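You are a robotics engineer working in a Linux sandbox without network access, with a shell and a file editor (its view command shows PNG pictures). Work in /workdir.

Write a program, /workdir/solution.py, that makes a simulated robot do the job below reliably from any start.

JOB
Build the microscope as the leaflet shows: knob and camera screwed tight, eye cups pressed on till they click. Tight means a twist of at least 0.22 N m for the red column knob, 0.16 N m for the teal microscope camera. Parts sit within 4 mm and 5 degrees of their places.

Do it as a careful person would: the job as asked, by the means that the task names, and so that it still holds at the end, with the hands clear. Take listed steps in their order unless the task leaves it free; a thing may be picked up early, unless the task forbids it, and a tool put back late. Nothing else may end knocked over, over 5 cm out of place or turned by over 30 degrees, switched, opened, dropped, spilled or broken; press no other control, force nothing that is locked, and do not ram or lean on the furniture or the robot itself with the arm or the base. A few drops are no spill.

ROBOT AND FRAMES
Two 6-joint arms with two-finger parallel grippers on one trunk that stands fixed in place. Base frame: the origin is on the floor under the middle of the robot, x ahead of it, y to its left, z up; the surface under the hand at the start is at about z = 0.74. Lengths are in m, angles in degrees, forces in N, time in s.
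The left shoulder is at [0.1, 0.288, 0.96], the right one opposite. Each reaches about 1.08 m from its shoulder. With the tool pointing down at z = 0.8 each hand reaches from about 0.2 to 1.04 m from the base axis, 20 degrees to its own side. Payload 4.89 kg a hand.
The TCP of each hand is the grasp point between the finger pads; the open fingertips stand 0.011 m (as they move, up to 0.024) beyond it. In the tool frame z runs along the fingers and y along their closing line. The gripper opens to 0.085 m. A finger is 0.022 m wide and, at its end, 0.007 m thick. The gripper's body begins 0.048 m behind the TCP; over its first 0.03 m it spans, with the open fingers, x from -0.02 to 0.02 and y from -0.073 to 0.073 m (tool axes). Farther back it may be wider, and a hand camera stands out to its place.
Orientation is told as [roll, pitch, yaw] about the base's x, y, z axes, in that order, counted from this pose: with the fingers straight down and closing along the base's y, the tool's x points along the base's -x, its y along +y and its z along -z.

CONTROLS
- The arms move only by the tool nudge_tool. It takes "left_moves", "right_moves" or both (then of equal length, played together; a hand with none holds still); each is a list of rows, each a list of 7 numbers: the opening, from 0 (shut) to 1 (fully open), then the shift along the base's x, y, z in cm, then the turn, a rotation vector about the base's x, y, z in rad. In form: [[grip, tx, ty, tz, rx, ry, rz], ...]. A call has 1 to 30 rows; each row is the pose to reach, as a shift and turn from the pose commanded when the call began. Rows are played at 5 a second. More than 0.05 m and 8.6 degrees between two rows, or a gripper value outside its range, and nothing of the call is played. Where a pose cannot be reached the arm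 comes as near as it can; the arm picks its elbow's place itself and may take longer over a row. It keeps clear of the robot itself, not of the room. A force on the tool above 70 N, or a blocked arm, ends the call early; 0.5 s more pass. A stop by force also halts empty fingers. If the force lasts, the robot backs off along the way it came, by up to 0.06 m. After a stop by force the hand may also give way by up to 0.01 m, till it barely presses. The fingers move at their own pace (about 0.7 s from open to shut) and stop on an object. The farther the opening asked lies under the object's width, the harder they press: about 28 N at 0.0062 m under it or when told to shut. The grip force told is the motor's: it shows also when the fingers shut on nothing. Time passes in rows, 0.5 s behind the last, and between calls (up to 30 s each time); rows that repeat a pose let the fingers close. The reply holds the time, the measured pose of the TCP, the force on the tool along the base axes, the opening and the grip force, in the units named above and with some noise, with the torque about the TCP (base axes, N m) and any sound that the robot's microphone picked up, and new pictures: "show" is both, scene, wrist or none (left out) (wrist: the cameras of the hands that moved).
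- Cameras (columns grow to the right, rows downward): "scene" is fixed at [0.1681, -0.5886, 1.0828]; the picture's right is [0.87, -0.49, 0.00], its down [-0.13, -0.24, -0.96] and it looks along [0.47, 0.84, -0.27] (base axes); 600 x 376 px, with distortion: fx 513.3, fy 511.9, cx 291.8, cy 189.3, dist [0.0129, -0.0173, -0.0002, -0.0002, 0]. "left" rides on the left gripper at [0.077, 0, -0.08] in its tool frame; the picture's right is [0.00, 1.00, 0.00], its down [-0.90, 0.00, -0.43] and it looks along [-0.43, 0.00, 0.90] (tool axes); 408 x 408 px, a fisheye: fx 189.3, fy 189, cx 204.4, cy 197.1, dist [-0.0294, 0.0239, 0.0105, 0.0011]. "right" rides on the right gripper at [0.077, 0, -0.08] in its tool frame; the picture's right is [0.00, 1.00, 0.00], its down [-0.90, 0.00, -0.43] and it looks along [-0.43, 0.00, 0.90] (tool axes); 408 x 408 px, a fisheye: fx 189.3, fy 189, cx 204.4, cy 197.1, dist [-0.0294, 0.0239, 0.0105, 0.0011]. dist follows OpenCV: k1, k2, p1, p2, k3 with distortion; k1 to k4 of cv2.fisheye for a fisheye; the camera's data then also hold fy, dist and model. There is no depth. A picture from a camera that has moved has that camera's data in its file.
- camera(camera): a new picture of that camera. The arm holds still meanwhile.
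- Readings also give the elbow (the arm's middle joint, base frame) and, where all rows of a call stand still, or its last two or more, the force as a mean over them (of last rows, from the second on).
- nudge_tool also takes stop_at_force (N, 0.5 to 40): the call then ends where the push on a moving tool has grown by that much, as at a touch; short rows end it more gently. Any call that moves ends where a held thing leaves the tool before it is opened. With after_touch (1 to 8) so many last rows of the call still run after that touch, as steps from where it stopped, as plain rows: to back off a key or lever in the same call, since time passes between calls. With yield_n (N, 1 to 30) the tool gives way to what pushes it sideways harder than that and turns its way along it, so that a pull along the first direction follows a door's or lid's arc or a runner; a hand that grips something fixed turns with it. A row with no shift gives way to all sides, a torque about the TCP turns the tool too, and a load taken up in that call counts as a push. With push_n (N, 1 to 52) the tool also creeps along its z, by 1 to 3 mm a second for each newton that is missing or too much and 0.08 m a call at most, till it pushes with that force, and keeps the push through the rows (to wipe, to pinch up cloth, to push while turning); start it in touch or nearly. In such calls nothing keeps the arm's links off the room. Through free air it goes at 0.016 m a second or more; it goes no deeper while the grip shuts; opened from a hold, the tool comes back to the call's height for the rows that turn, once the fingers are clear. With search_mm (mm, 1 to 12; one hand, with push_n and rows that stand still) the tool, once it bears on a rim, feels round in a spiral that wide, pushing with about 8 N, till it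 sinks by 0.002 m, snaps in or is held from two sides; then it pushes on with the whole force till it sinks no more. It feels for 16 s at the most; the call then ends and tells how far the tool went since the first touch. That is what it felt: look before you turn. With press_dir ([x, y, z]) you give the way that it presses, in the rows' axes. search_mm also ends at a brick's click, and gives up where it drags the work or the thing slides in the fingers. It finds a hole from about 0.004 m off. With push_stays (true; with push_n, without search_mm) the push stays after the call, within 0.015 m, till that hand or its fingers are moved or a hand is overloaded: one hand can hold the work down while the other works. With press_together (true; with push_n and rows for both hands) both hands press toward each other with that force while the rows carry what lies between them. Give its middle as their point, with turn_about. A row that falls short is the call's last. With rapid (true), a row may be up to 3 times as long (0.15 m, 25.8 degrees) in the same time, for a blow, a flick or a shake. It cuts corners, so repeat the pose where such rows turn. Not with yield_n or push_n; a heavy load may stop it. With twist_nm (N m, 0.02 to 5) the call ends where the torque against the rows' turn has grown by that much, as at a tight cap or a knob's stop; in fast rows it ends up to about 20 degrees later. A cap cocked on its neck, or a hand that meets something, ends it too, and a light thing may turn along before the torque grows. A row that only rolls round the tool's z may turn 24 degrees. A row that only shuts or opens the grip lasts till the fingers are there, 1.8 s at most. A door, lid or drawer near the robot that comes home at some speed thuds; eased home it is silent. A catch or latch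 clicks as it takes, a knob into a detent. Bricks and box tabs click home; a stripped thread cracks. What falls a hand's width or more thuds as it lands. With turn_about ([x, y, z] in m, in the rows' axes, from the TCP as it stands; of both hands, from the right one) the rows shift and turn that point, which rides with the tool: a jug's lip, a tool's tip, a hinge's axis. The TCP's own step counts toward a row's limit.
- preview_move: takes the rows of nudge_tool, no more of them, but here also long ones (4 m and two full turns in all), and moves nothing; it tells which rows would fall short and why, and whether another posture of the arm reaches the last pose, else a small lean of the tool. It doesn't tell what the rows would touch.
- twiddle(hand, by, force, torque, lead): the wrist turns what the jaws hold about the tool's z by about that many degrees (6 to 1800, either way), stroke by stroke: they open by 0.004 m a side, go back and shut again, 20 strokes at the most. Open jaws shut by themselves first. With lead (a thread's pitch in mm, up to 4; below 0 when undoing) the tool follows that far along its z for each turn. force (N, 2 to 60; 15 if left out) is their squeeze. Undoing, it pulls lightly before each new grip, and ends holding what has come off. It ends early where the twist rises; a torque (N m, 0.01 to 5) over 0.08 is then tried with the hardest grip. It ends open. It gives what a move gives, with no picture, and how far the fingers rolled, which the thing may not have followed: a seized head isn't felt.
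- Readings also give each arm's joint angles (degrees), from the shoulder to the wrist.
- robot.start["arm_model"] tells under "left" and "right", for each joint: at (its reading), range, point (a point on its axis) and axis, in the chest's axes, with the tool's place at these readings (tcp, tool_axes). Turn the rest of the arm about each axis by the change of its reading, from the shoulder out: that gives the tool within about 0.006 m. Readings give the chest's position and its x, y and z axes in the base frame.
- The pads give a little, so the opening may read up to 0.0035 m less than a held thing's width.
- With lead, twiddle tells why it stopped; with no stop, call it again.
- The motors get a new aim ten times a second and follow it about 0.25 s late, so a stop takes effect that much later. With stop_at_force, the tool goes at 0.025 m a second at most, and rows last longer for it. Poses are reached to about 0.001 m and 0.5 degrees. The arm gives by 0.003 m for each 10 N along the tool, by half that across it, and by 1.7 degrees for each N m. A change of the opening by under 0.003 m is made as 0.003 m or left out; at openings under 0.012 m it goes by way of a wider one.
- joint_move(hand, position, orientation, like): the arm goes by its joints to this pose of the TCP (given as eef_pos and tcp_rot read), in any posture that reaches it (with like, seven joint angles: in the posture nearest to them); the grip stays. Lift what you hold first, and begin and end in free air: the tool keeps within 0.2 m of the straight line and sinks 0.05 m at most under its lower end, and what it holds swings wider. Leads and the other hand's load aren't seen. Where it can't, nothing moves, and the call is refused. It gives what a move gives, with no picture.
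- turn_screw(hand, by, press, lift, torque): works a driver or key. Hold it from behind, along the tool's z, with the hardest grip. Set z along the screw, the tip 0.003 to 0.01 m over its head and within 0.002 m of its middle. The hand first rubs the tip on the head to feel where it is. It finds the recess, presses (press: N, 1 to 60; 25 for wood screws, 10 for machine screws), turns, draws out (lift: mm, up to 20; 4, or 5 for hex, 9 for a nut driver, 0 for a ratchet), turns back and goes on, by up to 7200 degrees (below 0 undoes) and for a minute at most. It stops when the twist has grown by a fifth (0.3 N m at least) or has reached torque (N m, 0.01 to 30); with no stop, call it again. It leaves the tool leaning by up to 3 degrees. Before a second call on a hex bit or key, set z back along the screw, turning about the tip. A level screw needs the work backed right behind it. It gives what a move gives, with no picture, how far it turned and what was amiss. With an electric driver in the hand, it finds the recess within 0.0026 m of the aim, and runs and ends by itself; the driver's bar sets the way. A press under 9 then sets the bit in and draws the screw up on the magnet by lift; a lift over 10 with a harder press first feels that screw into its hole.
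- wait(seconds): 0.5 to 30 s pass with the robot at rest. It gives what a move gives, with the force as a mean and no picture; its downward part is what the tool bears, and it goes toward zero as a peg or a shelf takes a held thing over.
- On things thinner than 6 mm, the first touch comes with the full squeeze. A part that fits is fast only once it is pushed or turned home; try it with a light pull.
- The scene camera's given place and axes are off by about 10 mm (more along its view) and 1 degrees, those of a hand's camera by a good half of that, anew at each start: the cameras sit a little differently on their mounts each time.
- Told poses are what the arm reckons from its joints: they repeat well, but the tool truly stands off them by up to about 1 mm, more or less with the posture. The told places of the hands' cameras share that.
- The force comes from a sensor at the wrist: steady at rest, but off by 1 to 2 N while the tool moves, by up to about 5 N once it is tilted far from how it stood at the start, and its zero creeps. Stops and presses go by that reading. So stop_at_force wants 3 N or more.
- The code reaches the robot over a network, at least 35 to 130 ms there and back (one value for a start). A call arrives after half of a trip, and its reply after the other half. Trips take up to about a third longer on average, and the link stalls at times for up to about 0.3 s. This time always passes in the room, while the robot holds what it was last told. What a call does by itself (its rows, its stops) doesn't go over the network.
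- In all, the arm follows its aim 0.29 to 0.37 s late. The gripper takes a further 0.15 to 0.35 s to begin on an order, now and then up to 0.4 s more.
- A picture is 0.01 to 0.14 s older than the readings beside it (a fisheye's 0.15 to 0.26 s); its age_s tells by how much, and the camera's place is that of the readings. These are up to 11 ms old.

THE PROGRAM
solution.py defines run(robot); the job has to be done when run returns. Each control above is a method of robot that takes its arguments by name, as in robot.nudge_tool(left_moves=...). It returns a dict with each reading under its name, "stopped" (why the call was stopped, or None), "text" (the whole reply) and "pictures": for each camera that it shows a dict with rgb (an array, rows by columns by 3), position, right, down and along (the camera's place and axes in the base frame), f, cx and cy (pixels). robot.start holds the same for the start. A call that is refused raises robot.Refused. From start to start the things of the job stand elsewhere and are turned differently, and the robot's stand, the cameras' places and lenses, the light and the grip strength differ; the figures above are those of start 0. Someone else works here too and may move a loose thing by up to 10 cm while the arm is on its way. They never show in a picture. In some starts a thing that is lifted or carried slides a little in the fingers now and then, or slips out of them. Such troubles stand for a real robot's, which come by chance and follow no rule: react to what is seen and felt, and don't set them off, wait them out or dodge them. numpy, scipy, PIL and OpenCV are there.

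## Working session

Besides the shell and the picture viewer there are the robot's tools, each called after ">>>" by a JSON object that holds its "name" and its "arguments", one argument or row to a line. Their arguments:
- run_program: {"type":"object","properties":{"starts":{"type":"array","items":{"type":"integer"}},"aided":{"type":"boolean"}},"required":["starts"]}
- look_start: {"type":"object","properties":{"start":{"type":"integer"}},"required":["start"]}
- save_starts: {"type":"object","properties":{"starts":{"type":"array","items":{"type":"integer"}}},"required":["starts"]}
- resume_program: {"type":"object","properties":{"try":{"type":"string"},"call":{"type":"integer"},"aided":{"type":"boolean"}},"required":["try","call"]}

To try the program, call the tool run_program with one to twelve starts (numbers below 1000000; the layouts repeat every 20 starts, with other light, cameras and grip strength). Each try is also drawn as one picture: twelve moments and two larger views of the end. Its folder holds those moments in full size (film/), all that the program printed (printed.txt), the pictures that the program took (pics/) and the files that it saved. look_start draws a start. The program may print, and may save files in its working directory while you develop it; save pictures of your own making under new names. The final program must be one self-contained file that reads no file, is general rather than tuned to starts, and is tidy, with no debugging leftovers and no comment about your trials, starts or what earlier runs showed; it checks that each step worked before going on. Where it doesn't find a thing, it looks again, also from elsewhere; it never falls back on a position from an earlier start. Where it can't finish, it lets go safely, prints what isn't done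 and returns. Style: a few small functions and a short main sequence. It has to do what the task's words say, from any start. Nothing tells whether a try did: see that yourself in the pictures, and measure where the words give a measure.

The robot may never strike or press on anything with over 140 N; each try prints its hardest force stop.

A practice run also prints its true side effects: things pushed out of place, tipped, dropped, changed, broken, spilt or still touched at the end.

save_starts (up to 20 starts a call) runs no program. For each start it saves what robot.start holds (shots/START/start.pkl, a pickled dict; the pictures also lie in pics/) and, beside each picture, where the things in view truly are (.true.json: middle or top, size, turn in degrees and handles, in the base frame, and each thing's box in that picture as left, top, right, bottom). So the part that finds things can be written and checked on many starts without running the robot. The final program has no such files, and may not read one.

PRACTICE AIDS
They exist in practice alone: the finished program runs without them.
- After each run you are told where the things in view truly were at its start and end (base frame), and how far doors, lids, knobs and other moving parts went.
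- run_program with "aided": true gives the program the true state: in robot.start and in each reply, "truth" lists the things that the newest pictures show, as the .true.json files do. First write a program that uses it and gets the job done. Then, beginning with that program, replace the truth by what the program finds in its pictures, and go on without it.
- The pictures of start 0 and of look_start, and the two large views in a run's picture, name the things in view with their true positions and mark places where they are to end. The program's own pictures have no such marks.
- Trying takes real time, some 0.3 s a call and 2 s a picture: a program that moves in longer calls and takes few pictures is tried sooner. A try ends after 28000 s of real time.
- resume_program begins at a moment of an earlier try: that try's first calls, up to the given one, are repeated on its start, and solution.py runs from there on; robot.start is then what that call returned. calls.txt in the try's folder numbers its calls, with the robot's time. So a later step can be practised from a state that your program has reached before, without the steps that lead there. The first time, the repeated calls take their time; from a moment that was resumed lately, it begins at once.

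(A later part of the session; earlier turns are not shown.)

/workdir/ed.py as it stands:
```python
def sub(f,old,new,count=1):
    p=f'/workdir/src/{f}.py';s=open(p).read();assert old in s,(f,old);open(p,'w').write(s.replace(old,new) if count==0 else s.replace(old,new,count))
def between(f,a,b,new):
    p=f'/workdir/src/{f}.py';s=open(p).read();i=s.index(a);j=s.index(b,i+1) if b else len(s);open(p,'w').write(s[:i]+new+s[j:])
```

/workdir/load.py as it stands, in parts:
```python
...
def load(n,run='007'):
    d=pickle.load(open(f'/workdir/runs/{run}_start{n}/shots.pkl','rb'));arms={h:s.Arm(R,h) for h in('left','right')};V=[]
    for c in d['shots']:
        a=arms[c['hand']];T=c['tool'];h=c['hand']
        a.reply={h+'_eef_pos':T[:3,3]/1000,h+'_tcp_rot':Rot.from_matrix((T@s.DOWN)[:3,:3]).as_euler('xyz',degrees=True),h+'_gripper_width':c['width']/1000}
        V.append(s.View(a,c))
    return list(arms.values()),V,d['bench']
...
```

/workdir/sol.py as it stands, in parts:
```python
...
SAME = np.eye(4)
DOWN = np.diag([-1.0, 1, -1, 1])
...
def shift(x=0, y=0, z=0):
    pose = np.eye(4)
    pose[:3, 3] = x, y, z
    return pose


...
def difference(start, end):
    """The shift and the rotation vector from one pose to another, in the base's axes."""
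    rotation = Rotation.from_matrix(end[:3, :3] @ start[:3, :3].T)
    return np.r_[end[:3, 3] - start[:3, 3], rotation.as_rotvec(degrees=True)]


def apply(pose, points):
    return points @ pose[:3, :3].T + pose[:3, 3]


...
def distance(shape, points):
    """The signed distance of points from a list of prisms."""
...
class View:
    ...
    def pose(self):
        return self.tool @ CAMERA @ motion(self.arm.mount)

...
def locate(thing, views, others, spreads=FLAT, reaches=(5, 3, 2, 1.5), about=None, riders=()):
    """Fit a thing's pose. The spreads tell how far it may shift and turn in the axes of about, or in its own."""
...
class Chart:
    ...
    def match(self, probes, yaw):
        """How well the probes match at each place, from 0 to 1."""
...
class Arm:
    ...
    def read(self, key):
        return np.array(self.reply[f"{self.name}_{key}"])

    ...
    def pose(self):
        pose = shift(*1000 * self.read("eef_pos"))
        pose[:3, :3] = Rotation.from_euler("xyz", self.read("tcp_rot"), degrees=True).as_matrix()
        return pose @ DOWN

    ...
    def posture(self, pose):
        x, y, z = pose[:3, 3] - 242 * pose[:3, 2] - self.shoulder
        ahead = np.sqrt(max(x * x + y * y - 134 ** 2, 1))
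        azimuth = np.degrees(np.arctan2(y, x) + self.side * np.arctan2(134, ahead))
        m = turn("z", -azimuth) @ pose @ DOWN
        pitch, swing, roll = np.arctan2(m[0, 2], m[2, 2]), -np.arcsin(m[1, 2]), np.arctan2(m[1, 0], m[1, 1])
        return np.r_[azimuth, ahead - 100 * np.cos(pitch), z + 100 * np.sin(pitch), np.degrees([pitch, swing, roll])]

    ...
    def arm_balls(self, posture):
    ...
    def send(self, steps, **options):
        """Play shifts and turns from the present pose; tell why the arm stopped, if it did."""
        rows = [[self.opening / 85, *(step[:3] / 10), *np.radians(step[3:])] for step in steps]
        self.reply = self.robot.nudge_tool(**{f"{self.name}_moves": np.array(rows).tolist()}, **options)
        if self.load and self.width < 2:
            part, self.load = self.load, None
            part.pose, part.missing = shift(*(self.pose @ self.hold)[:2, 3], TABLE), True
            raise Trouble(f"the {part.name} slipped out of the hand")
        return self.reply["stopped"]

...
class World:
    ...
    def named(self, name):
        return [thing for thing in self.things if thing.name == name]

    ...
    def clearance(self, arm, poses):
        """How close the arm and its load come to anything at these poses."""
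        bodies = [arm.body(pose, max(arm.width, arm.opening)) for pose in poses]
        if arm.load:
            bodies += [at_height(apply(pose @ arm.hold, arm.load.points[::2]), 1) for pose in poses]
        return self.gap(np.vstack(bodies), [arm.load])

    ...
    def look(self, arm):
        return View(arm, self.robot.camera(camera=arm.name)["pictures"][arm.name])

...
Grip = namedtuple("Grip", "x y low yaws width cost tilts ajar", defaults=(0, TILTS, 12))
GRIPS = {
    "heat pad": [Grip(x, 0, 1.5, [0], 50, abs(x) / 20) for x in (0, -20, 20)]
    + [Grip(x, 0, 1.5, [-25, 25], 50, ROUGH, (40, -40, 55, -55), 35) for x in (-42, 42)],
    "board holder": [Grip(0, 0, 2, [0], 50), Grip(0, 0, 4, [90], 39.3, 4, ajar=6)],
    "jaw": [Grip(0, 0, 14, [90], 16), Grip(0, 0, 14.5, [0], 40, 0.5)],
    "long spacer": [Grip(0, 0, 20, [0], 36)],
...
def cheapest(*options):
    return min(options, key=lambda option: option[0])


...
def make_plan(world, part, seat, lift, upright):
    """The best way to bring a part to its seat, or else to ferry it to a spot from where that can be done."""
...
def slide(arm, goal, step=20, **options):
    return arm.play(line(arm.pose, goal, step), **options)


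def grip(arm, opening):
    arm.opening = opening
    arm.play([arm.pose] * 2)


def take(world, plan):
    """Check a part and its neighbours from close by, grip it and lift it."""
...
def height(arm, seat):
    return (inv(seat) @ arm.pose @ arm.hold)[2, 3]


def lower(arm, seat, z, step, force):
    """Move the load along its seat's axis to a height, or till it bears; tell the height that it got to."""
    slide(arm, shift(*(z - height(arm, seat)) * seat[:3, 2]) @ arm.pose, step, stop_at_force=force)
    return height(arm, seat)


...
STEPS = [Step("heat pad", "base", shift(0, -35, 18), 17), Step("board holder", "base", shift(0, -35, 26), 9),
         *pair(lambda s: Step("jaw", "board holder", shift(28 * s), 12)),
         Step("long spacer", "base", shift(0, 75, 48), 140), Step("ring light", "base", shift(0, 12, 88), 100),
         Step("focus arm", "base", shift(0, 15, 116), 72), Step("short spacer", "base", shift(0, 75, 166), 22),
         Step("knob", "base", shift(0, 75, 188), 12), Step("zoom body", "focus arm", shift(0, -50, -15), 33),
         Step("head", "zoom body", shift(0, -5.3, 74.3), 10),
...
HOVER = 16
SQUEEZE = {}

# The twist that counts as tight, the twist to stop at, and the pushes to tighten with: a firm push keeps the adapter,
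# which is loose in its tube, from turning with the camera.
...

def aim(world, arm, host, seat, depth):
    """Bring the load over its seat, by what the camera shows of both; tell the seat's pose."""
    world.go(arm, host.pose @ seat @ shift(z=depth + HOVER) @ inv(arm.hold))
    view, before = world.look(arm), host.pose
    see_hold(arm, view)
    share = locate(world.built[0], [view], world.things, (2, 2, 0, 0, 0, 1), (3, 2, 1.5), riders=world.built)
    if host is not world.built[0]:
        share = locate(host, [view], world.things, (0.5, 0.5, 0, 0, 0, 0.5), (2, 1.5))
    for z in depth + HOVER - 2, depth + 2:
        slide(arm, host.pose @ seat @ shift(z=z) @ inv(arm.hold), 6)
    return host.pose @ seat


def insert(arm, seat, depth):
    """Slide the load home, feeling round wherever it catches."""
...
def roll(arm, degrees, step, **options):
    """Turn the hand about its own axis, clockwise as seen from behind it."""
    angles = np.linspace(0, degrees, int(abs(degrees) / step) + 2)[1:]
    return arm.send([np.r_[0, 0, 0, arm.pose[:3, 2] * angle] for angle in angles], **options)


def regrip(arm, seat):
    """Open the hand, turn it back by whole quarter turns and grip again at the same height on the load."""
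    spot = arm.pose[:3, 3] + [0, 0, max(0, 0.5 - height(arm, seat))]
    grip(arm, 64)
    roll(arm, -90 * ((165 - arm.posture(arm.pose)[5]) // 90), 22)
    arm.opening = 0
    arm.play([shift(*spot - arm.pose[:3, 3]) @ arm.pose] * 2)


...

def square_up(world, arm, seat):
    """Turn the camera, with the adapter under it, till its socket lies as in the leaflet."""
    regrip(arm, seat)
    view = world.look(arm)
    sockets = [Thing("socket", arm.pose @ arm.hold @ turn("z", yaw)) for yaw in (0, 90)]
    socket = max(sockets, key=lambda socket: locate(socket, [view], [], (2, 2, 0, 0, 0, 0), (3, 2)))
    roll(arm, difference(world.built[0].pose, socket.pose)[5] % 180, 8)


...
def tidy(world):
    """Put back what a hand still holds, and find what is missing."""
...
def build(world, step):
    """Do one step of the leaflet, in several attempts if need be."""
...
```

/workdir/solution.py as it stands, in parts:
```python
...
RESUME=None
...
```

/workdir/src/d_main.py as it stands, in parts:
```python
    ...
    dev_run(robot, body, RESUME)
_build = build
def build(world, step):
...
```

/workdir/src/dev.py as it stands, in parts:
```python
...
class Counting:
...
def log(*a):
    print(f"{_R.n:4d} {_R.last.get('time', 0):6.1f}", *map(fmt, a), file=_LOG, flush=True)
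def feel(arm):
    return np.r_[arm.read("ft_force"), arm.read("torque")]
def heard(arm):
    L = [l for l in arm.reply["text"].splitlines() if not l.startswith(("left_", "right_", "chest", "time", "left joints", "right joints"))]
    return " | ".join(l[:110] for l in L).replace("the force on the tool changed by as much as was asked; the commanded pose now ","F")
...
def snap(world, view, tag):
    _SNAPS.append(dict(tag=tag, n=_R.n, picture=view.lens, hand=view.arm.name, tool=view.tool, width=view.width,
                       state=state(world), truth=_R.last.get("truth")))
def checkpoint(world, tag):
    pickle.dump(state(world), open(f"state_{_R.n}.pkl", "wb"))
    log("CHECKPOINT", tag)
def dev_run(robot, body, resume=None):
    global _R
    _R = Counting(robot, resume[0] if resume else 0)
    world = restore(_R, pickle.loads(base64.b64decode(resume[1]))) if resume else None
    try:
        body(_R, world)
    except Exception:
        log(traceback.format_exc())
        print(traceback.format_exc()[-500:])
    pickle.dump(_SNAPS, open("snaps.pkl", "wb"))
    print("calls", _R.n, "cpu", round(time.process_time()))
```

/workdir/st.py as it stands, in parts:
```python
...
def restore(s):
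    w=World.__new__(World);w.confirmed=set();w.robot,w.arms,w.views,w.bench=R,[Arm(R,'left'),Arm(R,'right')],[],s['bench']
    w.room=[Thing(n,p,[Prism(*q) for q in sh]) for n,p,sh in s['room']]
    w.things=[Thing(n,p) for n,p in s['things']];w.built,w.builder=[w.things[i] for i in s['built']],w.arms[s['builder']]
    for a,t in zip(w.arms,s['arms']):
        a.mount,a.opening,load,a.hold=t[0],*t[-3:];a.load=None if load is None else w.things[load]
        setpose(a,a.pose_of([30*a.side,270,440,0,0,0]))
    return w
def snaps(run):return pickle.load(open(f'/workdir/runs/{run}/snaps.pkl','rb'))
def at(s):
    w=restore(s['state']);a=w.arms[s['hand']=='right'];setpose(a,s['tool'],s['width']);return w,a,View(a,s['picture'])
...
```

```bash
cd /workdir && grep -n "==== eye cup" -A14 runs/014_start104/log.txt | cut -c1-190 | head -70; cat src/d_exp.py src/d_cam.py
```

```text
181: 280  684.9 CHECKPOINT ==== eye cup
182- 280  684.9 plan 0.00 left [0.00 12.50 32.45 0.00 0.00 0.00] 6 
183- 282  690.6 before grasp 0.86 [0.24 0.12 0.00 0.00 0.00 0.00]
184- 285  697.3 gripped None 6.50 [27.20] [0.00 0.10 0.90 -0.02 -0.02 0.00] [-0.15 -0.16 -0.85 -0.37 -0.25 -0.20]
185- 288  703.8 hold 0.29 [-0.81 0.39 0.00 -0.00 0.00 0.00] 6.00
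186- 288  703.8 hold 0.30 [0.39 -0.25 -4.19 0.24 3.53 -0.00] 6.00
187- 288  703.8 stack 0.58 [-0.12 0.10 0.08 -0.00 0.00 -0.00]
188- 288  703.8 host 0.57 [0.05 0.10 0.08 -0.00 0.00 -0.00]
189- 291  710.1 lower -1 at [0.18 0.61 0.52 0.14 0.36 -0.06] [-0.90 -0.10 0.80 0.00 -0.03 -0.01] stopped in row 11 (left hand):
190- 296  719.6 HEARD heard: snap | stopped in row 13 (left hand): Fl
191- 296  719.6 press 20 [1.71 -0.80 -1.49] [0.00 1.40 4.10 -0.14 0.02 -0.10]
192- 298  721.5 released free 0.69 [-0.34 -0.16 -0.32 0.12 -0.64 -0.00]
193- 298  721.5 released 0.67 [-0.50 -0.17 -0.01 0.01 -0.05 0.00]
194: 298  721.5 CHECKPOINT ==== eye cup
195- 298  721.5 plan 3.01 left [6.02 13.80 33.67 0.00 30.00 0.00] 6 
196- 300  727.2 before grasp 0.68 [0.31 0.40 0.00 0.00 0.00 -0.00]
197- 303  733.5 gripped None 3.60 [23.10] [1.00 -0.90 1.20 0.14 0.04 -0.04] [0.04 -0.30 -0.33 -0.00 0.00 0.00]
198- 306  739.6 hold 0.27 [-1.16 0.03 0.00 0.00 0.00 0.00] 3.20
199- 306  739.6 hold 0.41 [-2.77 0.18 -0.37 -0.07 0.97 -0.05] 3.20
200- 306  739.6 stack 0.63 [0.20 0.03 -0.11 -0.24 0.06 -0.42]
201- 306  739.6 host 0.69 [0.28 0.05 -0.11 -0.24 0.06 -0.42]
202- 309  745.1 lower -1 at [0.03 -0.75 5.09 -0.21 -0.23 -0.23] [1.70 -0.80 1.00 0.17 0.24 -0.06] stopped in row 7 (left hand): 
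203- 310  747.0 lower 22 at [0.06 -1.32 20.97 -0.21 -0.23 -0.23] [1.00 0.30 0.30 -0.02 0.14 -0.04] 
204- 310  747.0 TROUBLE the eye cup did not go in
205: 310  747.0 CHECKPOINT ==== eye cup
206- 312  751.6 hold 0.85 [0.94 -0.66 -0.00 -0.00 -0.00 0.00] 4.80
207- 312  751.6 hold 0.90 [2.59 -0.50 0.04 0.18 -3.75 0.10] 4.80
208- 314  755.8 lower -4 at [0.56 0.23 0.13 -0.01 -0.03 -0.04] [1.10 0.10 0.60 -0.01 0.06 0.04] the left forearm leant on some
209- 317  759.1 set down False [0.63 -0.72 0.00 0.00 0.00 -0.00]
210- 317  759.1 plan 3.00 left [6.02 13.80 33.67 0.00 30.00 0.00] 6 
211- 319  761.7 before grasp 0.74 [-0.18 0.06 0.00 0.00 0.00 -0.00]
212- 322  768.3 gripped None 3.20 [23.60] [0.70 0.20 1.50 0.09 0.01 -0.02] [0.78 0.15 -0.23 0.01 -0.31 0.05]
213- 325  774.8 hold 0.70 [-0.59 -0.20 0.00 0.00 0.00 -0.00] 4.40
214- 325  774.8 hold 0.72 [-0.18 -0.06 -0.35 0.04 -0.32 0.01] 4.40
215- 325  774.8 stack 0.59 [-0.24 -0.48 0.06 -0.03 0.01 -0.06]
216- 325  774.8 host 0.77 [-0.26 -0.48 0.06 -0.03 0.01 -0.06]
217- 328  780.4 lower -1 at [-0.05 0.53 4.69 -0.21 0.34 -0.11] [0.20 -0.60 0.90 0.17 0.08 -0.03] stopped in row 7 (left hand): 
218- 329  782.3 lower 22 at [-0.42 0.01 21.74 -0.23 0.25 -0.14] [1.10 -0.20 0.80 0.09 0.15 -0.07] 
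219- 329  782.3 TROUBLE the eye cup did not go in
220: 329  782.3 CHECKPOINT ==== eye cup
221- 331  787.3 hold 0.86 [0.07 -0.84 -0.00 0.00 0.00 0.00] 4.40
222- 331  787.3 hold 0.89 [1.17 -0.70 0.04 0.20 -2.71 0.07] 4.40
223- 333  791.4 lower -4 at [-0.02 -0.42 -0.04 0.00 0.20 0.10] [1.30 -1.00 1.50 0.11 0.03 -0.04] stopped in row 10 (left hand):
224- 336  794.8 set down False [0.61 -0.64 0.00 0.00 0.00 -0.00]
225- 336  794.8 plan 3.00 left [6.02 13.80 33.67 0.00 30.00 0.00] 6 
226- 338  797.4 before grasp 0.63 [-0.20 0.03 0.00 0.00 0.00 -0.00]
227- 341  804.2 gripped None 3.20 [23.10] [0.50 -0.60 2.30 0.11 0.03 -0.04] [0.69 0.04 -0.13 0.10 0.39 0.09]
228- 344  810.6 hold 0.69 [-1.11 0.14 0.00 0.00 0.00 -0.00] 4.10
229- 344  810.6 hold 0.71 [-1.42 -0.09 0.74 -0.03 -0.43 -0.03] 4.10
230- 344  810.6 stack 0.61 [-0.03 -0.09 0.00 -0.14 0.04 -0.25]
231- 344  810.6 host 0.75 [0.03 -0.17 0.00 -0.14 0.04 -0.25]
232- 347  816.7 lower -1 at [0.04 0.53 1.04 -0.04 0.18 0.13] [-0.60 -0.60 0.90 0.17 0.00 0.01] stopped in row 11 (left hand):
233- 352  825.8 HEARD heard: snap | stopped in row 12 (left hand): Fl
234- 352  825.8 press 20 [1.47 0.30 -1.87] [-2.50 -0.80 5.10 0.17 0.07 -0.05]
def body(robot, world):
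    if world is None:
        world = World(robot)
        survey(world)
        pickle.dump([dict(v.lens, hand=v.arm.name, tool=v.tool, width=v.width) for v in world.views], open("views.pkl", "wb"))
    arm = world.builder
    near = lambda name: min(world.named(name), key=lambda t: norm(t.pose[:3, 3] - [600, 150, 740]))
    for step in (STEPS[13], STEPS[15], STEPS[16], STEPS[8]):
        if step.host in ("eyepiece", "head"):
            world.built.insert(0, near(step.host))
            world.go(arm, shift(*world.built[0].pose[:3, 3] + [0, 0, 130]) @ DOWN)
            locate(world.built[0], [world.look(arm)], world.things)
        world.built = [t for t in world.things if t.name == step.host and (t in world.built or t.name == "base")]
        checkpoint(world, "==== " + step.part)
        try:
            mount(world, step)
        except Trouble as t:
            log("TROUBLE", t)
            if arm.load: raise
    checkpoint(world, "end")
def run(robot):
    dev_run(robot, body, RESUME)
def yaws(robot):
    out = {}
    for c in ("scene", "left"):
        T = robot.camera(camera=c).get("truth") or []
        for t in (T.get("things", []) if isinstance(T, dict) else T):
            if "camera" in t["name"] or "head" in t["name"]:
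                out[t["name"][-7:]] = (round(t["centre"][2] * 1000, 1), t["yaw"])
    return out
def body(robot, world):
    arm = world.builder
    seat = min(world.named("adapter"), key=lambda t: 0).pose @ shift(z=37.3)
    log(yaws(robot))
    for stroke in range(4):
        roll(arm, min(arm.posture(arm.pose)[5] + 160, 330), 12, push_n=3, twist_nm=0.15)
        log("stroke", height(arm, seat), arm.posture(arm.pose)[5], feel(arm), heard(arm), yaws(robot))
        regrip(arm, seat)
    for push in (10, 10, 20, 20, 20, 27, 27, 27, 27):
        roll(arm, 15, 2, push_n=push)
        log("pushed", push, height(arm, seat), arm.posture(arm.pose)[5], feel(arm), arm.width, heard(arm), yaws(robot))
def run(robot):
    dev_run(robot, body, RESUME)
```

```bash
cd /workdir && grep -n -B6 -A6 "STOPPED" runs/014_start102/log.txt | cut -c1-200 | head -60; head -c 1500 runs/014_start102/calls.txt
```

```text
91- 133  345.6 released free 0.86 [0.06 -0.02 -0.60 0.19 0.37 0.39]
92- 133  345.6 released 0.86 [-0.14 -0.16 -0.08 0.04 -0.07 0.05]
93- 133  345.6 CHECKPOINT ==== ring light
94- 133  345.6 plan 5.46 left [0.00 21.10 26.90 -7.85 -7.85 -89.75] 28.20 FERRY
95- 135  365.4 before grasp 0.83 [0.18 0.15 0.00 0.00 0.00 -0.09]
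96- 138  372.0 gripped None 28.00 [39.90] [-0.30 0.10 1.20 0.04 -0.04 -0.01] [0.65 -0.39 0.00 0.10 -0.10 -0.38]
97: 139  373.3 STOPPED stopped in row 4 (left hand): the held thing left the tool; the commanded pose is now the measured one 0.00
98- 139  373.3 TROUBLE the ring light slipped out of the hand
99- 139  373.3 CHECKPOINT ==== ring light
100- 148  394.1 again ring light 0.65 [0.62 -4.50 0.00 -0.00 -0.00 -177.43]
101- 148  394.1 plan 5.49 left [0.00 21.10 26.90 -7.85 -7.85 -89.75] 28.20 FERRY
102- 150  416.2 before grasp 0.81 [-0.21 0.57 0.00 0.00 0.00 -0.05]
103- 153  422.7 gripped None 28.00 [39.70] [0.40 -0.20 0.60 0.11 0.01 -0.04] [0.09 0.39 -0.70 0.10 0.10 0.23]
--
146- 218  558.1 lower -4 at [0.69 -0.33 1.57 -0.19 0.02 0.08] [-0.10 -0.20 0.20 0.05 0.02 0.02] stopped in row 11 (left hand):
147- 221  561.4 set down False [2.25 -2.00 0.00 0.00 0.00 -0.00]
148- 221  561.4 CHECKPOINT ==== knob
149- 221  561.4 plan 0.36 left [0.00 0.00 26.38 0.00 0.00 0.00] 33.60 
150- 223  564.4 before grasp 0.94 [0.04 -0.33 0.00 0.00 0.00 -0.00]
151- 226  570.5 gripped None 33.50 [39.40] [0.20 -0.10 0.80 0.06 0.04 0.00] [0.49 -0.03 -0.02 -0.17 0.10 0.10]
152: 228  573.6 STOPPED heard: thud | stopped in row 5 (left hand): the held thing left the tool; the commanded pose is now the measured one 0.00
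153- 228  573.6 HEARD heard: thud | stopped in row 5 (left hand): the held thing left the tool; the commanded pose is now the measured one
154- 228  573.6 TROUBLE the knob slipped out of the hand
155- 228  573.6 CHECKPOINT ==== knob
156- 237  592.2 again knob 0.90 [6.23 -10.76 0.00 0.00 0.00 0.01]
157- 237  592.2 plan 0.00 left [0.00 0.00 26.38 0.00 0.00 0.00] 33.60 
158- 239  598.0 before grasp 0.89 [-0.15 0.71 0.00 0.00 0.00 -0.00]
--
174- 288  730.9 released free 0.78 [-0.55 0.08 0.65 -0.06 0.13 0.00]
175- 288  730.9 released 0.90 [0.29 -0.02 0.00 0.01 0.06 -0.00]
176- 288  730.9 CHECKPOINT ==== zoom body
177- 288  730.9 plan 0.36 left [0.00 0.00 69.92 0.00 0.00 0.00] 56 
178- 290  737.6 before grasp 0.77 [-0.04 -0.70 0.00 0.00 0.00 -0.32]
179- 293  744.5 gripped None 56.00 [39.60] [-0.60 0.30 0.30 0.00 -0.07 0.01] [0.02 -0.30 -0.08 0.22 0.17 -0.10]
180: 295  747.6 STOPPED stopped in row 4 (left hand): the held thing left the tool; the commanded pose is now the measured one 0.80
181- 295  747.6 TROUBLE the zoom body slipped out of the hand
182- 295  747.6 CHECKPOINT ==== zoom body
183- 304  766.8 again zoom body 0.09 [4.49 -90.02 0.00 0.00 0.00 26.66]
184- 313  789.1 again zoom body 0.12 [302.15 203.31 0.00 0.00 0.00 -2.78]
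185- 322  814.0 again zoom body 0.11 [305.80 199.68 0.00 0.00 0.00 9.80]
186- 322  814.0 Traceback (most recent call last):
1 3.0 s nudge_tool
2 3.0 s camera
3 6.6 s nudge_tool
4 6.6 s camera
5 10.5 s nudge_tool
6 10.5 s camera
7 15.4 s nudge_tool
8 15.5 s camera
9 19.4 s nudge_tool
10 19.4 s camera
11 23.5 s nudge_tool
12 23.5 s camera
13 29.2 s nudge_tool
14 32.5 s nudge_tool
15 32.5 s camera
16 36.2 s nudge_tool
17 36.3 s camera
18 40.2 s nudge_tool
19 40.2 s camera
20 44.5 s nudge_tool
21 44.5 s camera
22 48.4 s nudge_tool
23 48.5 s camera
24 52.2 s nudge_tool
25 52.3 s camera
26 80.0 s nudge_tool
27 80.0 s camera
28 84.1 s nudge_tool
29 84.2 s camera
30 87.7 s nudge_tool
31 87.7 s camera
32 94.5 s nudge_tool
33 96.7 s nudge_tool
34 96.8 s camera
35 118.1 s nudge_tool
36 118.2 s camera
37 119.6 s nudge_tool
38 123.0 s nudge_tool
39 125.3 s nudge_tool
40 126.7 s nudge_tool
41 131.7 s nudge_tool
42 131.8 s camera
43 133.0 s nudge_tool
44 134.4 s nudge_tool
45 140.1 s nudge_tool
46 141.4 s nudge_tool
47 143.2 s nudge_tool
48 143.2 s camera
49 147.2 s nudge_tool
50 147.2 s camera
51 148.8 s nudge_tool
52 152.2 s nudge_tool
53 154.4 s nudge_tool
54 155.8 s nudge_tool
55 159.0 s nudge_tool
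56 159.0 s camera
57 160.2 s nudge_tool
58 161.7 s nudge_tool
59 165.3 s nudge_tool
60 167.4 s nudge_tool
61 169.2 s nudge_tool
62 169.3 s camera
63 173.9 s nudge_tool
64 174.0 s camera
65 175.2 s nudge_tool
66 178.6 s nudge_tool
67 180.0 s nudge_tool
68 181.5 s nudge_tool
69 186.0 s nudge_tool
70 186.0 s camera
71 187.3 s nudge_tool
72 188.6 s nudge_tool
73 193.0 s nudge_tool
74 194.9 s nudge_tool
75 196.7 s nudg
```

```bash
cd /workdir && grep -n "leant" -r runs/*/log.txt runs/*/printed.txt runs/*/calls.txt | cut -c1-260; cat > /tmp/a.py <<'E'
import sys;sys.path.insert(0,'/workdir')
import st,pickle
from sol import *
S=st.snaps('014_start104')
for s in S:
    if 299<=s['n']<=322:
        w,a,v=st.at(s);print(s['n'],s['tag'],difference(SAME,s['tool']@DOWN),a.posture(s['tool']),w.clearance(a,[s['tool']]))
w=st.restore(pickle.load(open('runs/014_start104/state_310.pkl','rb')))
print(difference(SAME,w.bench))
for t in w.things:print(t.name,difference(SAME,t.pose))
E
python /tmp/a.py
```

```text
runs/014_start104/log.txt:208: 314  755.8 lower -4 at [0.56 0.23 0.13 -0.01 -0.03 -0.04] [1.10 0.10 0.60 -0.01 0.06 0.04] the left forearm leant on some
300 pre [557.3  205.2  847.4    3.9   29.63 -14.66] [-10.15 560.35 146.96  29.71   2.41  -4.21] 30.0
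306 hover [ 486.4   400.5  1035.    -14.88    0.8    21.32] [ 24.3  298.63 316.53   4.34 -14.17  -3.4 ] 14.937614192743323
317 down [554.7  206.8  848.9    3.72  28.84 -14.75] [-10.01 553.58 148.9   28.91   2.37  -4.46] 30.0
319 pre [558.   204.6  847.3    4.18  29.69 -14.64] [-10.28 561.82 146.78  29.8    2.6   -4.  ] 30.0
[344. 792. 740.   0.   0.   0.]
leaflet [863.   337.   740.    -0.    -0.   -98.85]
power supply [ 743.   -164.    740.     -0.     -0.    -90.19]
base [591.2  344.15 740.    -0.    -0.   -95.08]
heat pad [556.57 346.73 758.09   0.19  -0.21  85.05]
focus arm [606.22 342.83 855.92   0.33  -0.37 -95.22]
ring light [603.18 342.74 827.88   0.75  -0.24 -95.05]
zoom body [556.42 347.59 840.59   0.07   0.07 -95.02]
head [552.4  347.82 914.97  -0.12  -0.06 -95.05]
board holder [556.74 347.65 765.94  -0.04   0.02 -95.18]
knob [666.21 336.46 928.05  -5.14   2.3  128.93]
camera [561.08  98.07 740.     0.     0.    29.88]
jaw [554.23 319.79 765.95   0.36   0.45 -95.1 ]
jaw [559.36 375.   765.95  -0.33   0.14 -95.01]
long spacer [665.8  337.39 787.92   0.21  -0.39  -4.89]
eyepiece [536.64 380.48 950.29  -5.2  -29.63   9.59]
eyepiece [531.34 318.66 950.68  -5.29 -29.57   9.56]
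short spacer [666.04 337.32 905.98   0.01  -0.19  -5.09]
adapter [414.4  231.01 740.     0.     0.    11.24]
eye cup [509.52 320.38 987.69  -5.16 -29.25   9.52]
eye cup [ 505.65  384.93 1006.4    -9.07  -27.7    24.64]
```

View /workdir/runs/014_start104/film.png

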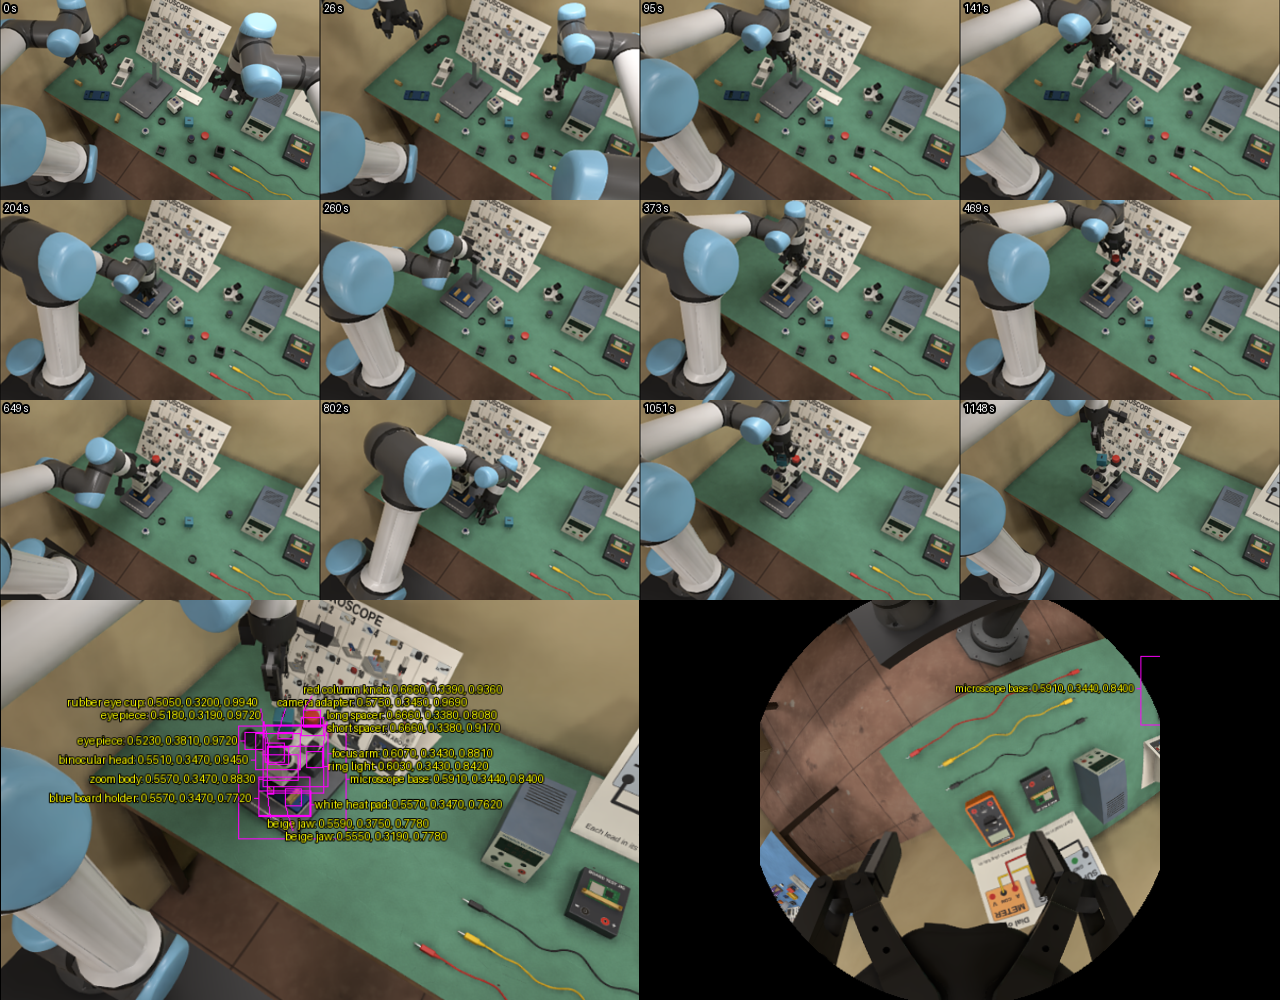

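```bash
cd /workdir && cat > /tmp/a.py <<'E'
import sys;sys.path.insert(0,'/workdir')
import st,pickle
from sol import *
S=st.snaps('014_start104')
s=[s for s in S if s['n']==317][0]
w,a,v=st.at(s)
tool=s['tool']@shift(z=85)
print(a.posture(tool))
B=a.arm_balls(a.posture(tool))
for b in B:
    d=[( (distance(t.shape,apply(inv(t.pose),b[None,:3]))-b[3])[0],t.name) for t in w.things+w.room]
    print(b,min(d))
E
python /tmp/a.py; python - <<'E'
import pickle
s=pickle.load(open('/workdir/shots/0/start.pkl','rb'))
print(s['arm_model']['left']);print(s['text'])
E
ls runs/014_start104/film runs/014_start104/pics | head -40
```

```text
[ -9.67 511.74  74.54  28.9    2.53  -4.75]
[ 36.82 283.96 960.    62.  ] (np.float64(98.0), 'stand')
[  70.08  278.29 1010.48   62.  ] (np.float64(148.47698827894374), 'stand')
[ 103.34  272.63 1060.95   62.  ] (np.float64(198.95397655788747), 'stand')
[ 136.6   266.96 1111.43   62.  ] (np.float64(249.4309648368312), 'stand')
[ 169.86  261.29 1161.91   62.  ] (np.float64(299.94052657904933), 'stand')
[ 203.12  255.62 1212.38   62.  ] (np.float64(302.6795422016448), 'eye cup')
[ 236.37  249.96 1262.86   62.  ] (np.float64(312.5645716481457), 'eye cup')
[ 269.63  244.29 1313.34   62.  ] (np.float64(331.1299286258821), 'eye cup')
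[ 292.81  380.33 1313.34   48.  ] (np.float64(321.54635267949516), 'walls')
[ 323.    375.18 1282.36   48.  ] (np.float64(288.6224695332481), 'eye cup')
[ 353.18  370.04 1251.38   48.  ] (np.float64(246.257090846839), 'eye cup')
[ 383.36  364.9  1220.41   48.  ] (np.float64(204.103087512889), 'eye cup')
[ 413.55  359.75 1189.43   48.  ] (np.float64(162.21658376213492), 'eye cup')
[ 443.73  354.61 1158.45   48.  ] (np.float64(120.8094584908034), 'eye cup')
[ 473.91  349.47 1127.47   48.  ] (np.float64(80.47768540593538), 'eye cup')
[ 504.1   344.32 1096.5    48.  ] (np.float64(42.85579647080934), 'eye cup')
[ 534.28  339.18 1065.52   48.  ] (np.float64(13.350553047178977), 'eye cup')
[ 564.46  334.04 1034.54   48.  ] (np.float64(7.19512121248345), 'eye cup')
[ 566.14  343.9  1034.54   48.  ] (np.float64(11.012068771549586), 'eye cup')
[ 558.08  296.58 1034.54   48.  ] (np.float64(4.908928666205256), 'eye cup')
[ 550.02  249.26 1034.54   48.  ] (np.float64(27.79424493127196), 'eye cup')
[ 541.96  201.94 1034.54   48.  ] (np.float64(65.17383482144595), 'eye cup')
[ 541.96  201.94 1034.54   46.  ] (np.float64(67.17383482144601), 'eye cup')
[ 585.11  194.59 1010.38   46.  ] (np.float64(85.70759046096623), 'eyepiece')
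[ 637.63  184.74 1003.71   46.  ] (np.float64(104.26942459808404), 'knob')
[623.57 188.48 977.47  46.  ] (np.float64(91.0301777603469), 'focus arm')
[609.52 192.22 951.23  46.  ] (np.float64(76.90161276597915), 'focus arm')
[595.46 195.96 924.99  46.  ] (np.float64(68.29856757924989), 'focus arm')
{'at': [-16.78, -0.76, 0.0, 103.51, 102.8, 89.99, -16.78], 'range': [[-170.0, 170.0], [-95.0, 112.0], [0.0, 0.0], [2.0, 164.0], [-66.0, 273.0], [-170.0, 170.0], [-175.0, 175.0]], 'point': [[0.06, 0.42, 0.0], [0.0998, 0.2879, 0.0], [0.0998, 0.2879, 0.0], [0.0566, 0.4117, 0.425], [0.4227, 0.522, 0.3385], [0.4593, 0.4004, 0.3385], [0.5552, 0.4293, 0.2386]], 'axis': [[0.0, 0.0, -1.0], [-0.2886, 0.9574, 0.0], [0.0, 0.0, 0.0], [-0.2886, 0.9574, 0.0], [0.2886, -0.9574, 0.0], [0.9574, 0.2886, 0.001], [-0.001, -0.0002, 1.0]], 'slides': [False, False, False, False, False, False, False], 'tcp': [0.5553, 0.4293, 0.0965], 'tool_axes': [[-1.0, 0.0, -0.001], [0.0, 1.0, 0.0002], [0.001, 0.0002, -1.0]]}
time: 0.0
left_eef_pos: [0.5554, 0.4291, 1.0565]
left_tcp_rot: [0.0, -0.1, 0.0]
left_ft_force: [0.0, 0.0, 0.0]
left_torque: [0.0, 0.0, 0.0]
left_gripper_width: 0.0851
left_grip_force: 0.1
left_joint angles: [-16.8, -0.8, 0.0, 103.5, 102.8, 90.0, -16.8]
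left_elbow: [0.0569, 0.4119, 1.3852]
right_eef_pos: [0.5591, -0.0436, 1.0287]
right_tcp_rot: [0.0, 0.0, -0.1]
right_ft_force: [0.0, 0.0, 0.0]
right_torque: [0.0, 0.0, 0.0]
right_gripper_width: 0.0851
right_grip_force: 0.1
right_joint angles: [24.7, 17.8, 0.0, 86.1, 103.9, 90.0, 24.8]
right_elbow: [0.1748, -0.3592, 1.3651]
chest position: [-0.0001, 0.0001, 0.9602]
chest axes: [[1.0, -0.0002, 0.0], [0.0002, 1.0, 0.0], [0.0, 0.0, 1.0]]
runs/014_start104/film:
00_0s.png
01_26s.png
02_95s.png
03_141s.png
04_204s.png
05_260s.png
06_373s.png
07_469s.png
08_649s.png
09_802s.png
10_1051s.png
11_1148s.png

runs/014_start104/pics:
000_left.json
000_left.png
000_right.json
000_right.png
000_scene.json
000_scene.png
004_right.json
004_right.png
006_right.json
006_right.png
009_right.json
009_right.png
012_right.json
012_right.png
014_right.json
014_right.png
017_right.json
017_right.png
021_left.json
021_left.png
024_left.json
024_left.png
026_left.json
026_left.png
029_left.json
```

```bash
cd /workdir && cp -r src /tmp/src_014 && cat > mk.py <<'E'
"""python mk.py [last|final] [rundir:call ...] [main=file]"""
import sys,base64,re,os
M=sorted(f[:-3] for f in os.listdir('/workdir/src') if re.match(r'm\d.*\.py$',f))
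M.sort(key=lambda m:m.split('_')[0])
src=''.join(open(f'/workdir/src/{m}.py').read() for m in M)
a=[x for x in sys.argv[1:] if '=' not in x];kw=dict(x.split('=') for x in sys.argv[1:] if '=' in x)
clean=''.join(l for l in src.splitlines(True) if not l.rstrip().endswith('#D'))
open('/workdir/sol.py','w').write(clean)
if a and a[0]=='final':
    open('/workdir/solution.py','w').write(clean);sys.exit()
last=int(a[0]) if a else 17
res=[]
for x in a[1:]:
    run,call=x.split(':')
    t=[float(l.split()[1]) for l in open(f'/workdir/runs/{run}/log.txt') if l.split()[:1]==[call] and 'CHECKPOINT' in l][0]
    res.append((t,int(call),base64.b64encode(open(f'/workdir/runs/{run}/state_{call}.pkl','rb').read())))
open('/workdir/solution.py','w').write(src+open('/workdir/src/dev.py').read()+f'LAST={last}\nRESUME={res!r}\n'+open(f"/workdir/src/{kw.get('main','d_main')}.py").read())
E
python - <<'E'
from ed import *
sub('dev','''    _R = Counting(robot, resume[0] if resume else 0)
''','''    resume = min(resume, key=lambda r: abs(r[0] - robot.start["time"]))[1:] if resume and robot.start["time"] > 0 else None
    _R = Counting(robot, resume[0] if resume else 0)
''')
s=open('src/d_main.py').read();open('src/d_main.py','w').write(s[:s.index('_build = build')])
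between('m6_task','# The twist that counts as tight','def aim(','''# The twist that counts as tight, the twist to stop at, the push to turn with, and how much deeper to grip for that.
# The adapter is loose in its tube: only a firm push, with the camera deep in the hand, keeps it from turning along.
Thread = namedtuple("Thread", "tight limit push sink")
THREADS = {"knob": Thread(0.27, 0.33, 3, 0), "camera": Thread(0.19, 0.21, 38, 30)}


''')
between('m6_task','def regrip(','def square_up(','''def regrip(arm, seat, sink):
    """Open the hand, turn it back by whole quarter turns and grip again, that much deeper than at first."""
    level, above = max(0.5, height(arm, seat)), (seat @ arm.grasp.tool)[:3, 3]
    grip(arm, 62)
    slide(arm, shift(*above + [0, 0, level] - arm.pose[:3, 3]) @ arm.pose)
    roll(arm, -90 * ((165 - arm.posture(arm.pose)[5]) // 90), 22)
    slide(arm, shift(*above + [0, 0, level - sink] - arm.pose[:3, 3]) @ arm.pose)
    grip(arm, 0)
    arm.hold = shift(z=-sink) @ inv(arm.grasp.tool)


def screw(arm, seat, thread):
    """Run the load down its thread stroke by stroke, and tighten it."""
    lower(arm, seat, -1, 1, 4)
    push, stopped = 3, None
    for stroke in range(24):
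        zero, room = arm.read("torque")[2], min(arm.posture(arm.pose)[5] + 160, 330)
        if stopped:
            stopped = roll(arm, 32, 2.5, push_n=push, twist_nm=thread.limit)
            twist = abs(arm.read("torque")[2] - zero)
            log("tighten", twist, height(arm, seat), arm.posture(arm.pose)[5], feel(arm), arm.width, heard(arm)[:60])  #D
            if (stopped or twist > thread.tight) and height(arm, seat) < 3:
                return True
            stopped = twist > 0.12
        else:
            stopped = roll(arm, room, 12, push_n=push, twist_nm=0.15)
            log("stroke", difference(SAME, inv(seat) @ arm.pose @ arm.hold)[:3], arm.posture(arm.pose)[5], feel(arm), arm.width, heard(arm)[:60])  #D
        push = thread.push if stroke else 3
        regrip(arm, seat, thread.sink if stroke else 0)
    return False


''')
sub('m6_task','''    regrip(arm, seat)
    view = world.look(arm)
    sockets''','''    regrip(arm, seat, 0)
    view = world.look(arm)
    snap(world, view, "socket")  #D
    sockets''')
sub('m6_task','''    roll(arm, difference(world.built[0].pose, socket.pose)[5] % 180, 8)
''','''    log("socket", [locate(s, [view], [], (2, 2, 0, 0, 0, 0), (3, 2)) for s in sockets], difference(world.built[0].pose, socket.pose))  #D
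    roll(arm, difference(world.built[0].pose, socket.pose)[5] % 180, 8)
''')
E
cat > src/d_exp.py <<'E'
def body(robot, world):
    arm = world.builder
    step = STEPS[13]
    host = [t for t in world.built if t.name == "eyepiece"][0]
    keep = GRIPS["eye cup"]
    out = lambda tilts: [Grip(0, 0, 4, [0], 33.8, 0, tilts)]
    for tag, grips, opening in (("out", out([0]), 32.5), ("out", out([0]), 31), ("out30", out([30, -30]), 31.5), ("out", out([0]), 29),
                                ("wall", keep[:1], 6.5), ("wall", keep[:1], 5), ("wall30", keep[1:], 6)):
        GRIPS["eye cup"] = [g._replace(cost=0) for g in grips]; SQUEEZE["eye cup"] = opening
        checkpoint(world, f"==== {tag} {opening}")
        try:
            tidy(world)
            plan = cheapest(*(make_plan(world, part, host.pose @ step.seat, step.depth + HOVER, False) for part in world.named(step.part)))
            log("plan", plan.cost, plan.ferry)
            if not plan.arm or plan.ferry: continue
            take(world, plan)
            snap(world, world.look(arm), "lifted")
            seat = aim(world, arm, host, inv(host.pose) @ plan.target, step.depth)
            lower(arm, seat, -1, 1, 6)
            snap(world, world.look(arm), "lowered")
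            lower(arm, seat, step.depth + HOVER, 4, 15)
            tidy(world)
        except Trouble as t:
            log("TROUBLE", t)
    GRIPS["eye cup"] = keep; SQUEEZE["eye cup"] = 0
    for step in STEPS[13:]:
        build(world, step)
    checkpoint(world, "end")
def run(robot):
    dev_run(robot, body, RESUME)
E
grep -n "CHECKPOINT ==== eye cup" runs/014_start101/log.txt | head -2; python mk.py 17 014_start104:280 main=d_exp; python -c "import ast;ast.parse(open('solution.py').read())"
```

```text
268: 395 1174.4 CHECKPOINT ==== eye cup
281: 413 1210.1 CHECKPOINT ==== eye cup
```

```bash
cd /workdir && python - <<'E'
from ed import *
sub('d_exp','("out", out([0]), 31), ("out30", out([30, -30]), 31.5), ("out", out([0]), 29)','("out", out([0]), 30.5), ("out30", out([30, -30]), 31.5)')
sub('m3_arm','if self.load and self.width < 2:','if self.load and (self.width < 2 or "left the tool" in self.reply["text"]):')
E
python mk.py 17 014_start104:280 main=d_exp
```

```text
(no output)
```

>>> {"name": "resume_program", "arguments": {
  "try": "014_start104",
  "call": 280,
  "aided": true
}}

```text
start 104: the program ran to its end; ended at 1153 s after 247 calls; force stops 0; side effects: none; picture: runs/015_start104/film.png
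truly, at the start (base frame, m): microscope base middle [0.591, 0.344, 0.84], turned -94.0 degrees; white heat pad middle [0.695, 0.165, 0.744], turned -91.0 degrees; blue board holder middle [0.458, 0.546, 0.746], turned -61.0 degrees; beige jaw middle [0.466, 0.671, 0.752], turned 0.0 degrees; beige jaw middle [0.408, 0.382, 0.752], turned 111.0 degrees; long spacer middle [0.506, -0.076, 0.76], turned 16.0 degrees; ring light middle [0.796, 0.681, 0.754], turned 79.0 degrees; focus arm middle [0.632, 0.515, 0.765], turned -78.0 degrees; short spacer middle [0.383, 0.132, 0.751], turned -168.0 degrees; zoom body middle [0.589, 0.186, 0.782], turned -109.0 degrees; binocular head middle [0.81, -0.007, 0.77], turned 30.0 degrees; eyepiece middle [0.489, 0.049, 0.764], turned -19.0 degrees; eyepiece middle [0.688, -0.039, 0.764], turned 29.0 degrees; camera adapter middle [0.414, 0.231, 0.761], turned 160.0 degrees; red column knob middle [0.546, 0.008, 0.748], turned 168.0 degrees; rubber eye cup middle [0.423, 0.005, 0.747], turned 147.0 degrees
truly, at the end (base frame, m): microscope base middle [0.591, 0.344, 0.84], turned -94.0 degrees; white heat pad middle [0.557, 0.347, 0.762], turned 86.0 degrees; blue board holder middle [0.557, 0.347, 0.772], turned -94.0 degrees; beige jaw middle [0.559, 0.375, 0.778], turned -95.0 degrees; beige jaw middle [0.555, 0.319, 0.778], turned 86.0 degrees; long spacer middle [0.666, 0.338, 0.808], turned -4.0 degrees; ring light middle [0.603, 0.343, 0.842], turned -95.0 degrees; focus arm middle [0.607, 0.343, 0.881], turned -95.0 degrees; short spacer middle [0.666, 0.338, 0.917], turned 175.0 degrees; zoom body middle [0.557, 0.347, 0.883], turned -95.0 degrees; binocular head middle [0.551, 0.348, 0.945], turned -95.0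 degrees; eyepiece middle [0.518, 0.319, 0.972], turned 22.0 degrees; eyepiece middle [0.523, 0.381, 0.972], turned 85.0 degrees; camera adapter middle [0.576, 0.346, 0.969], turned -119.0 degrees; red column knob middle [0.666, 0.339, 0.936], turned -35.0 degrees; rubber eye cup middle [0.506, 0.32, 0.994], turned -176.0 degrees
calls 527 cpu 29
```

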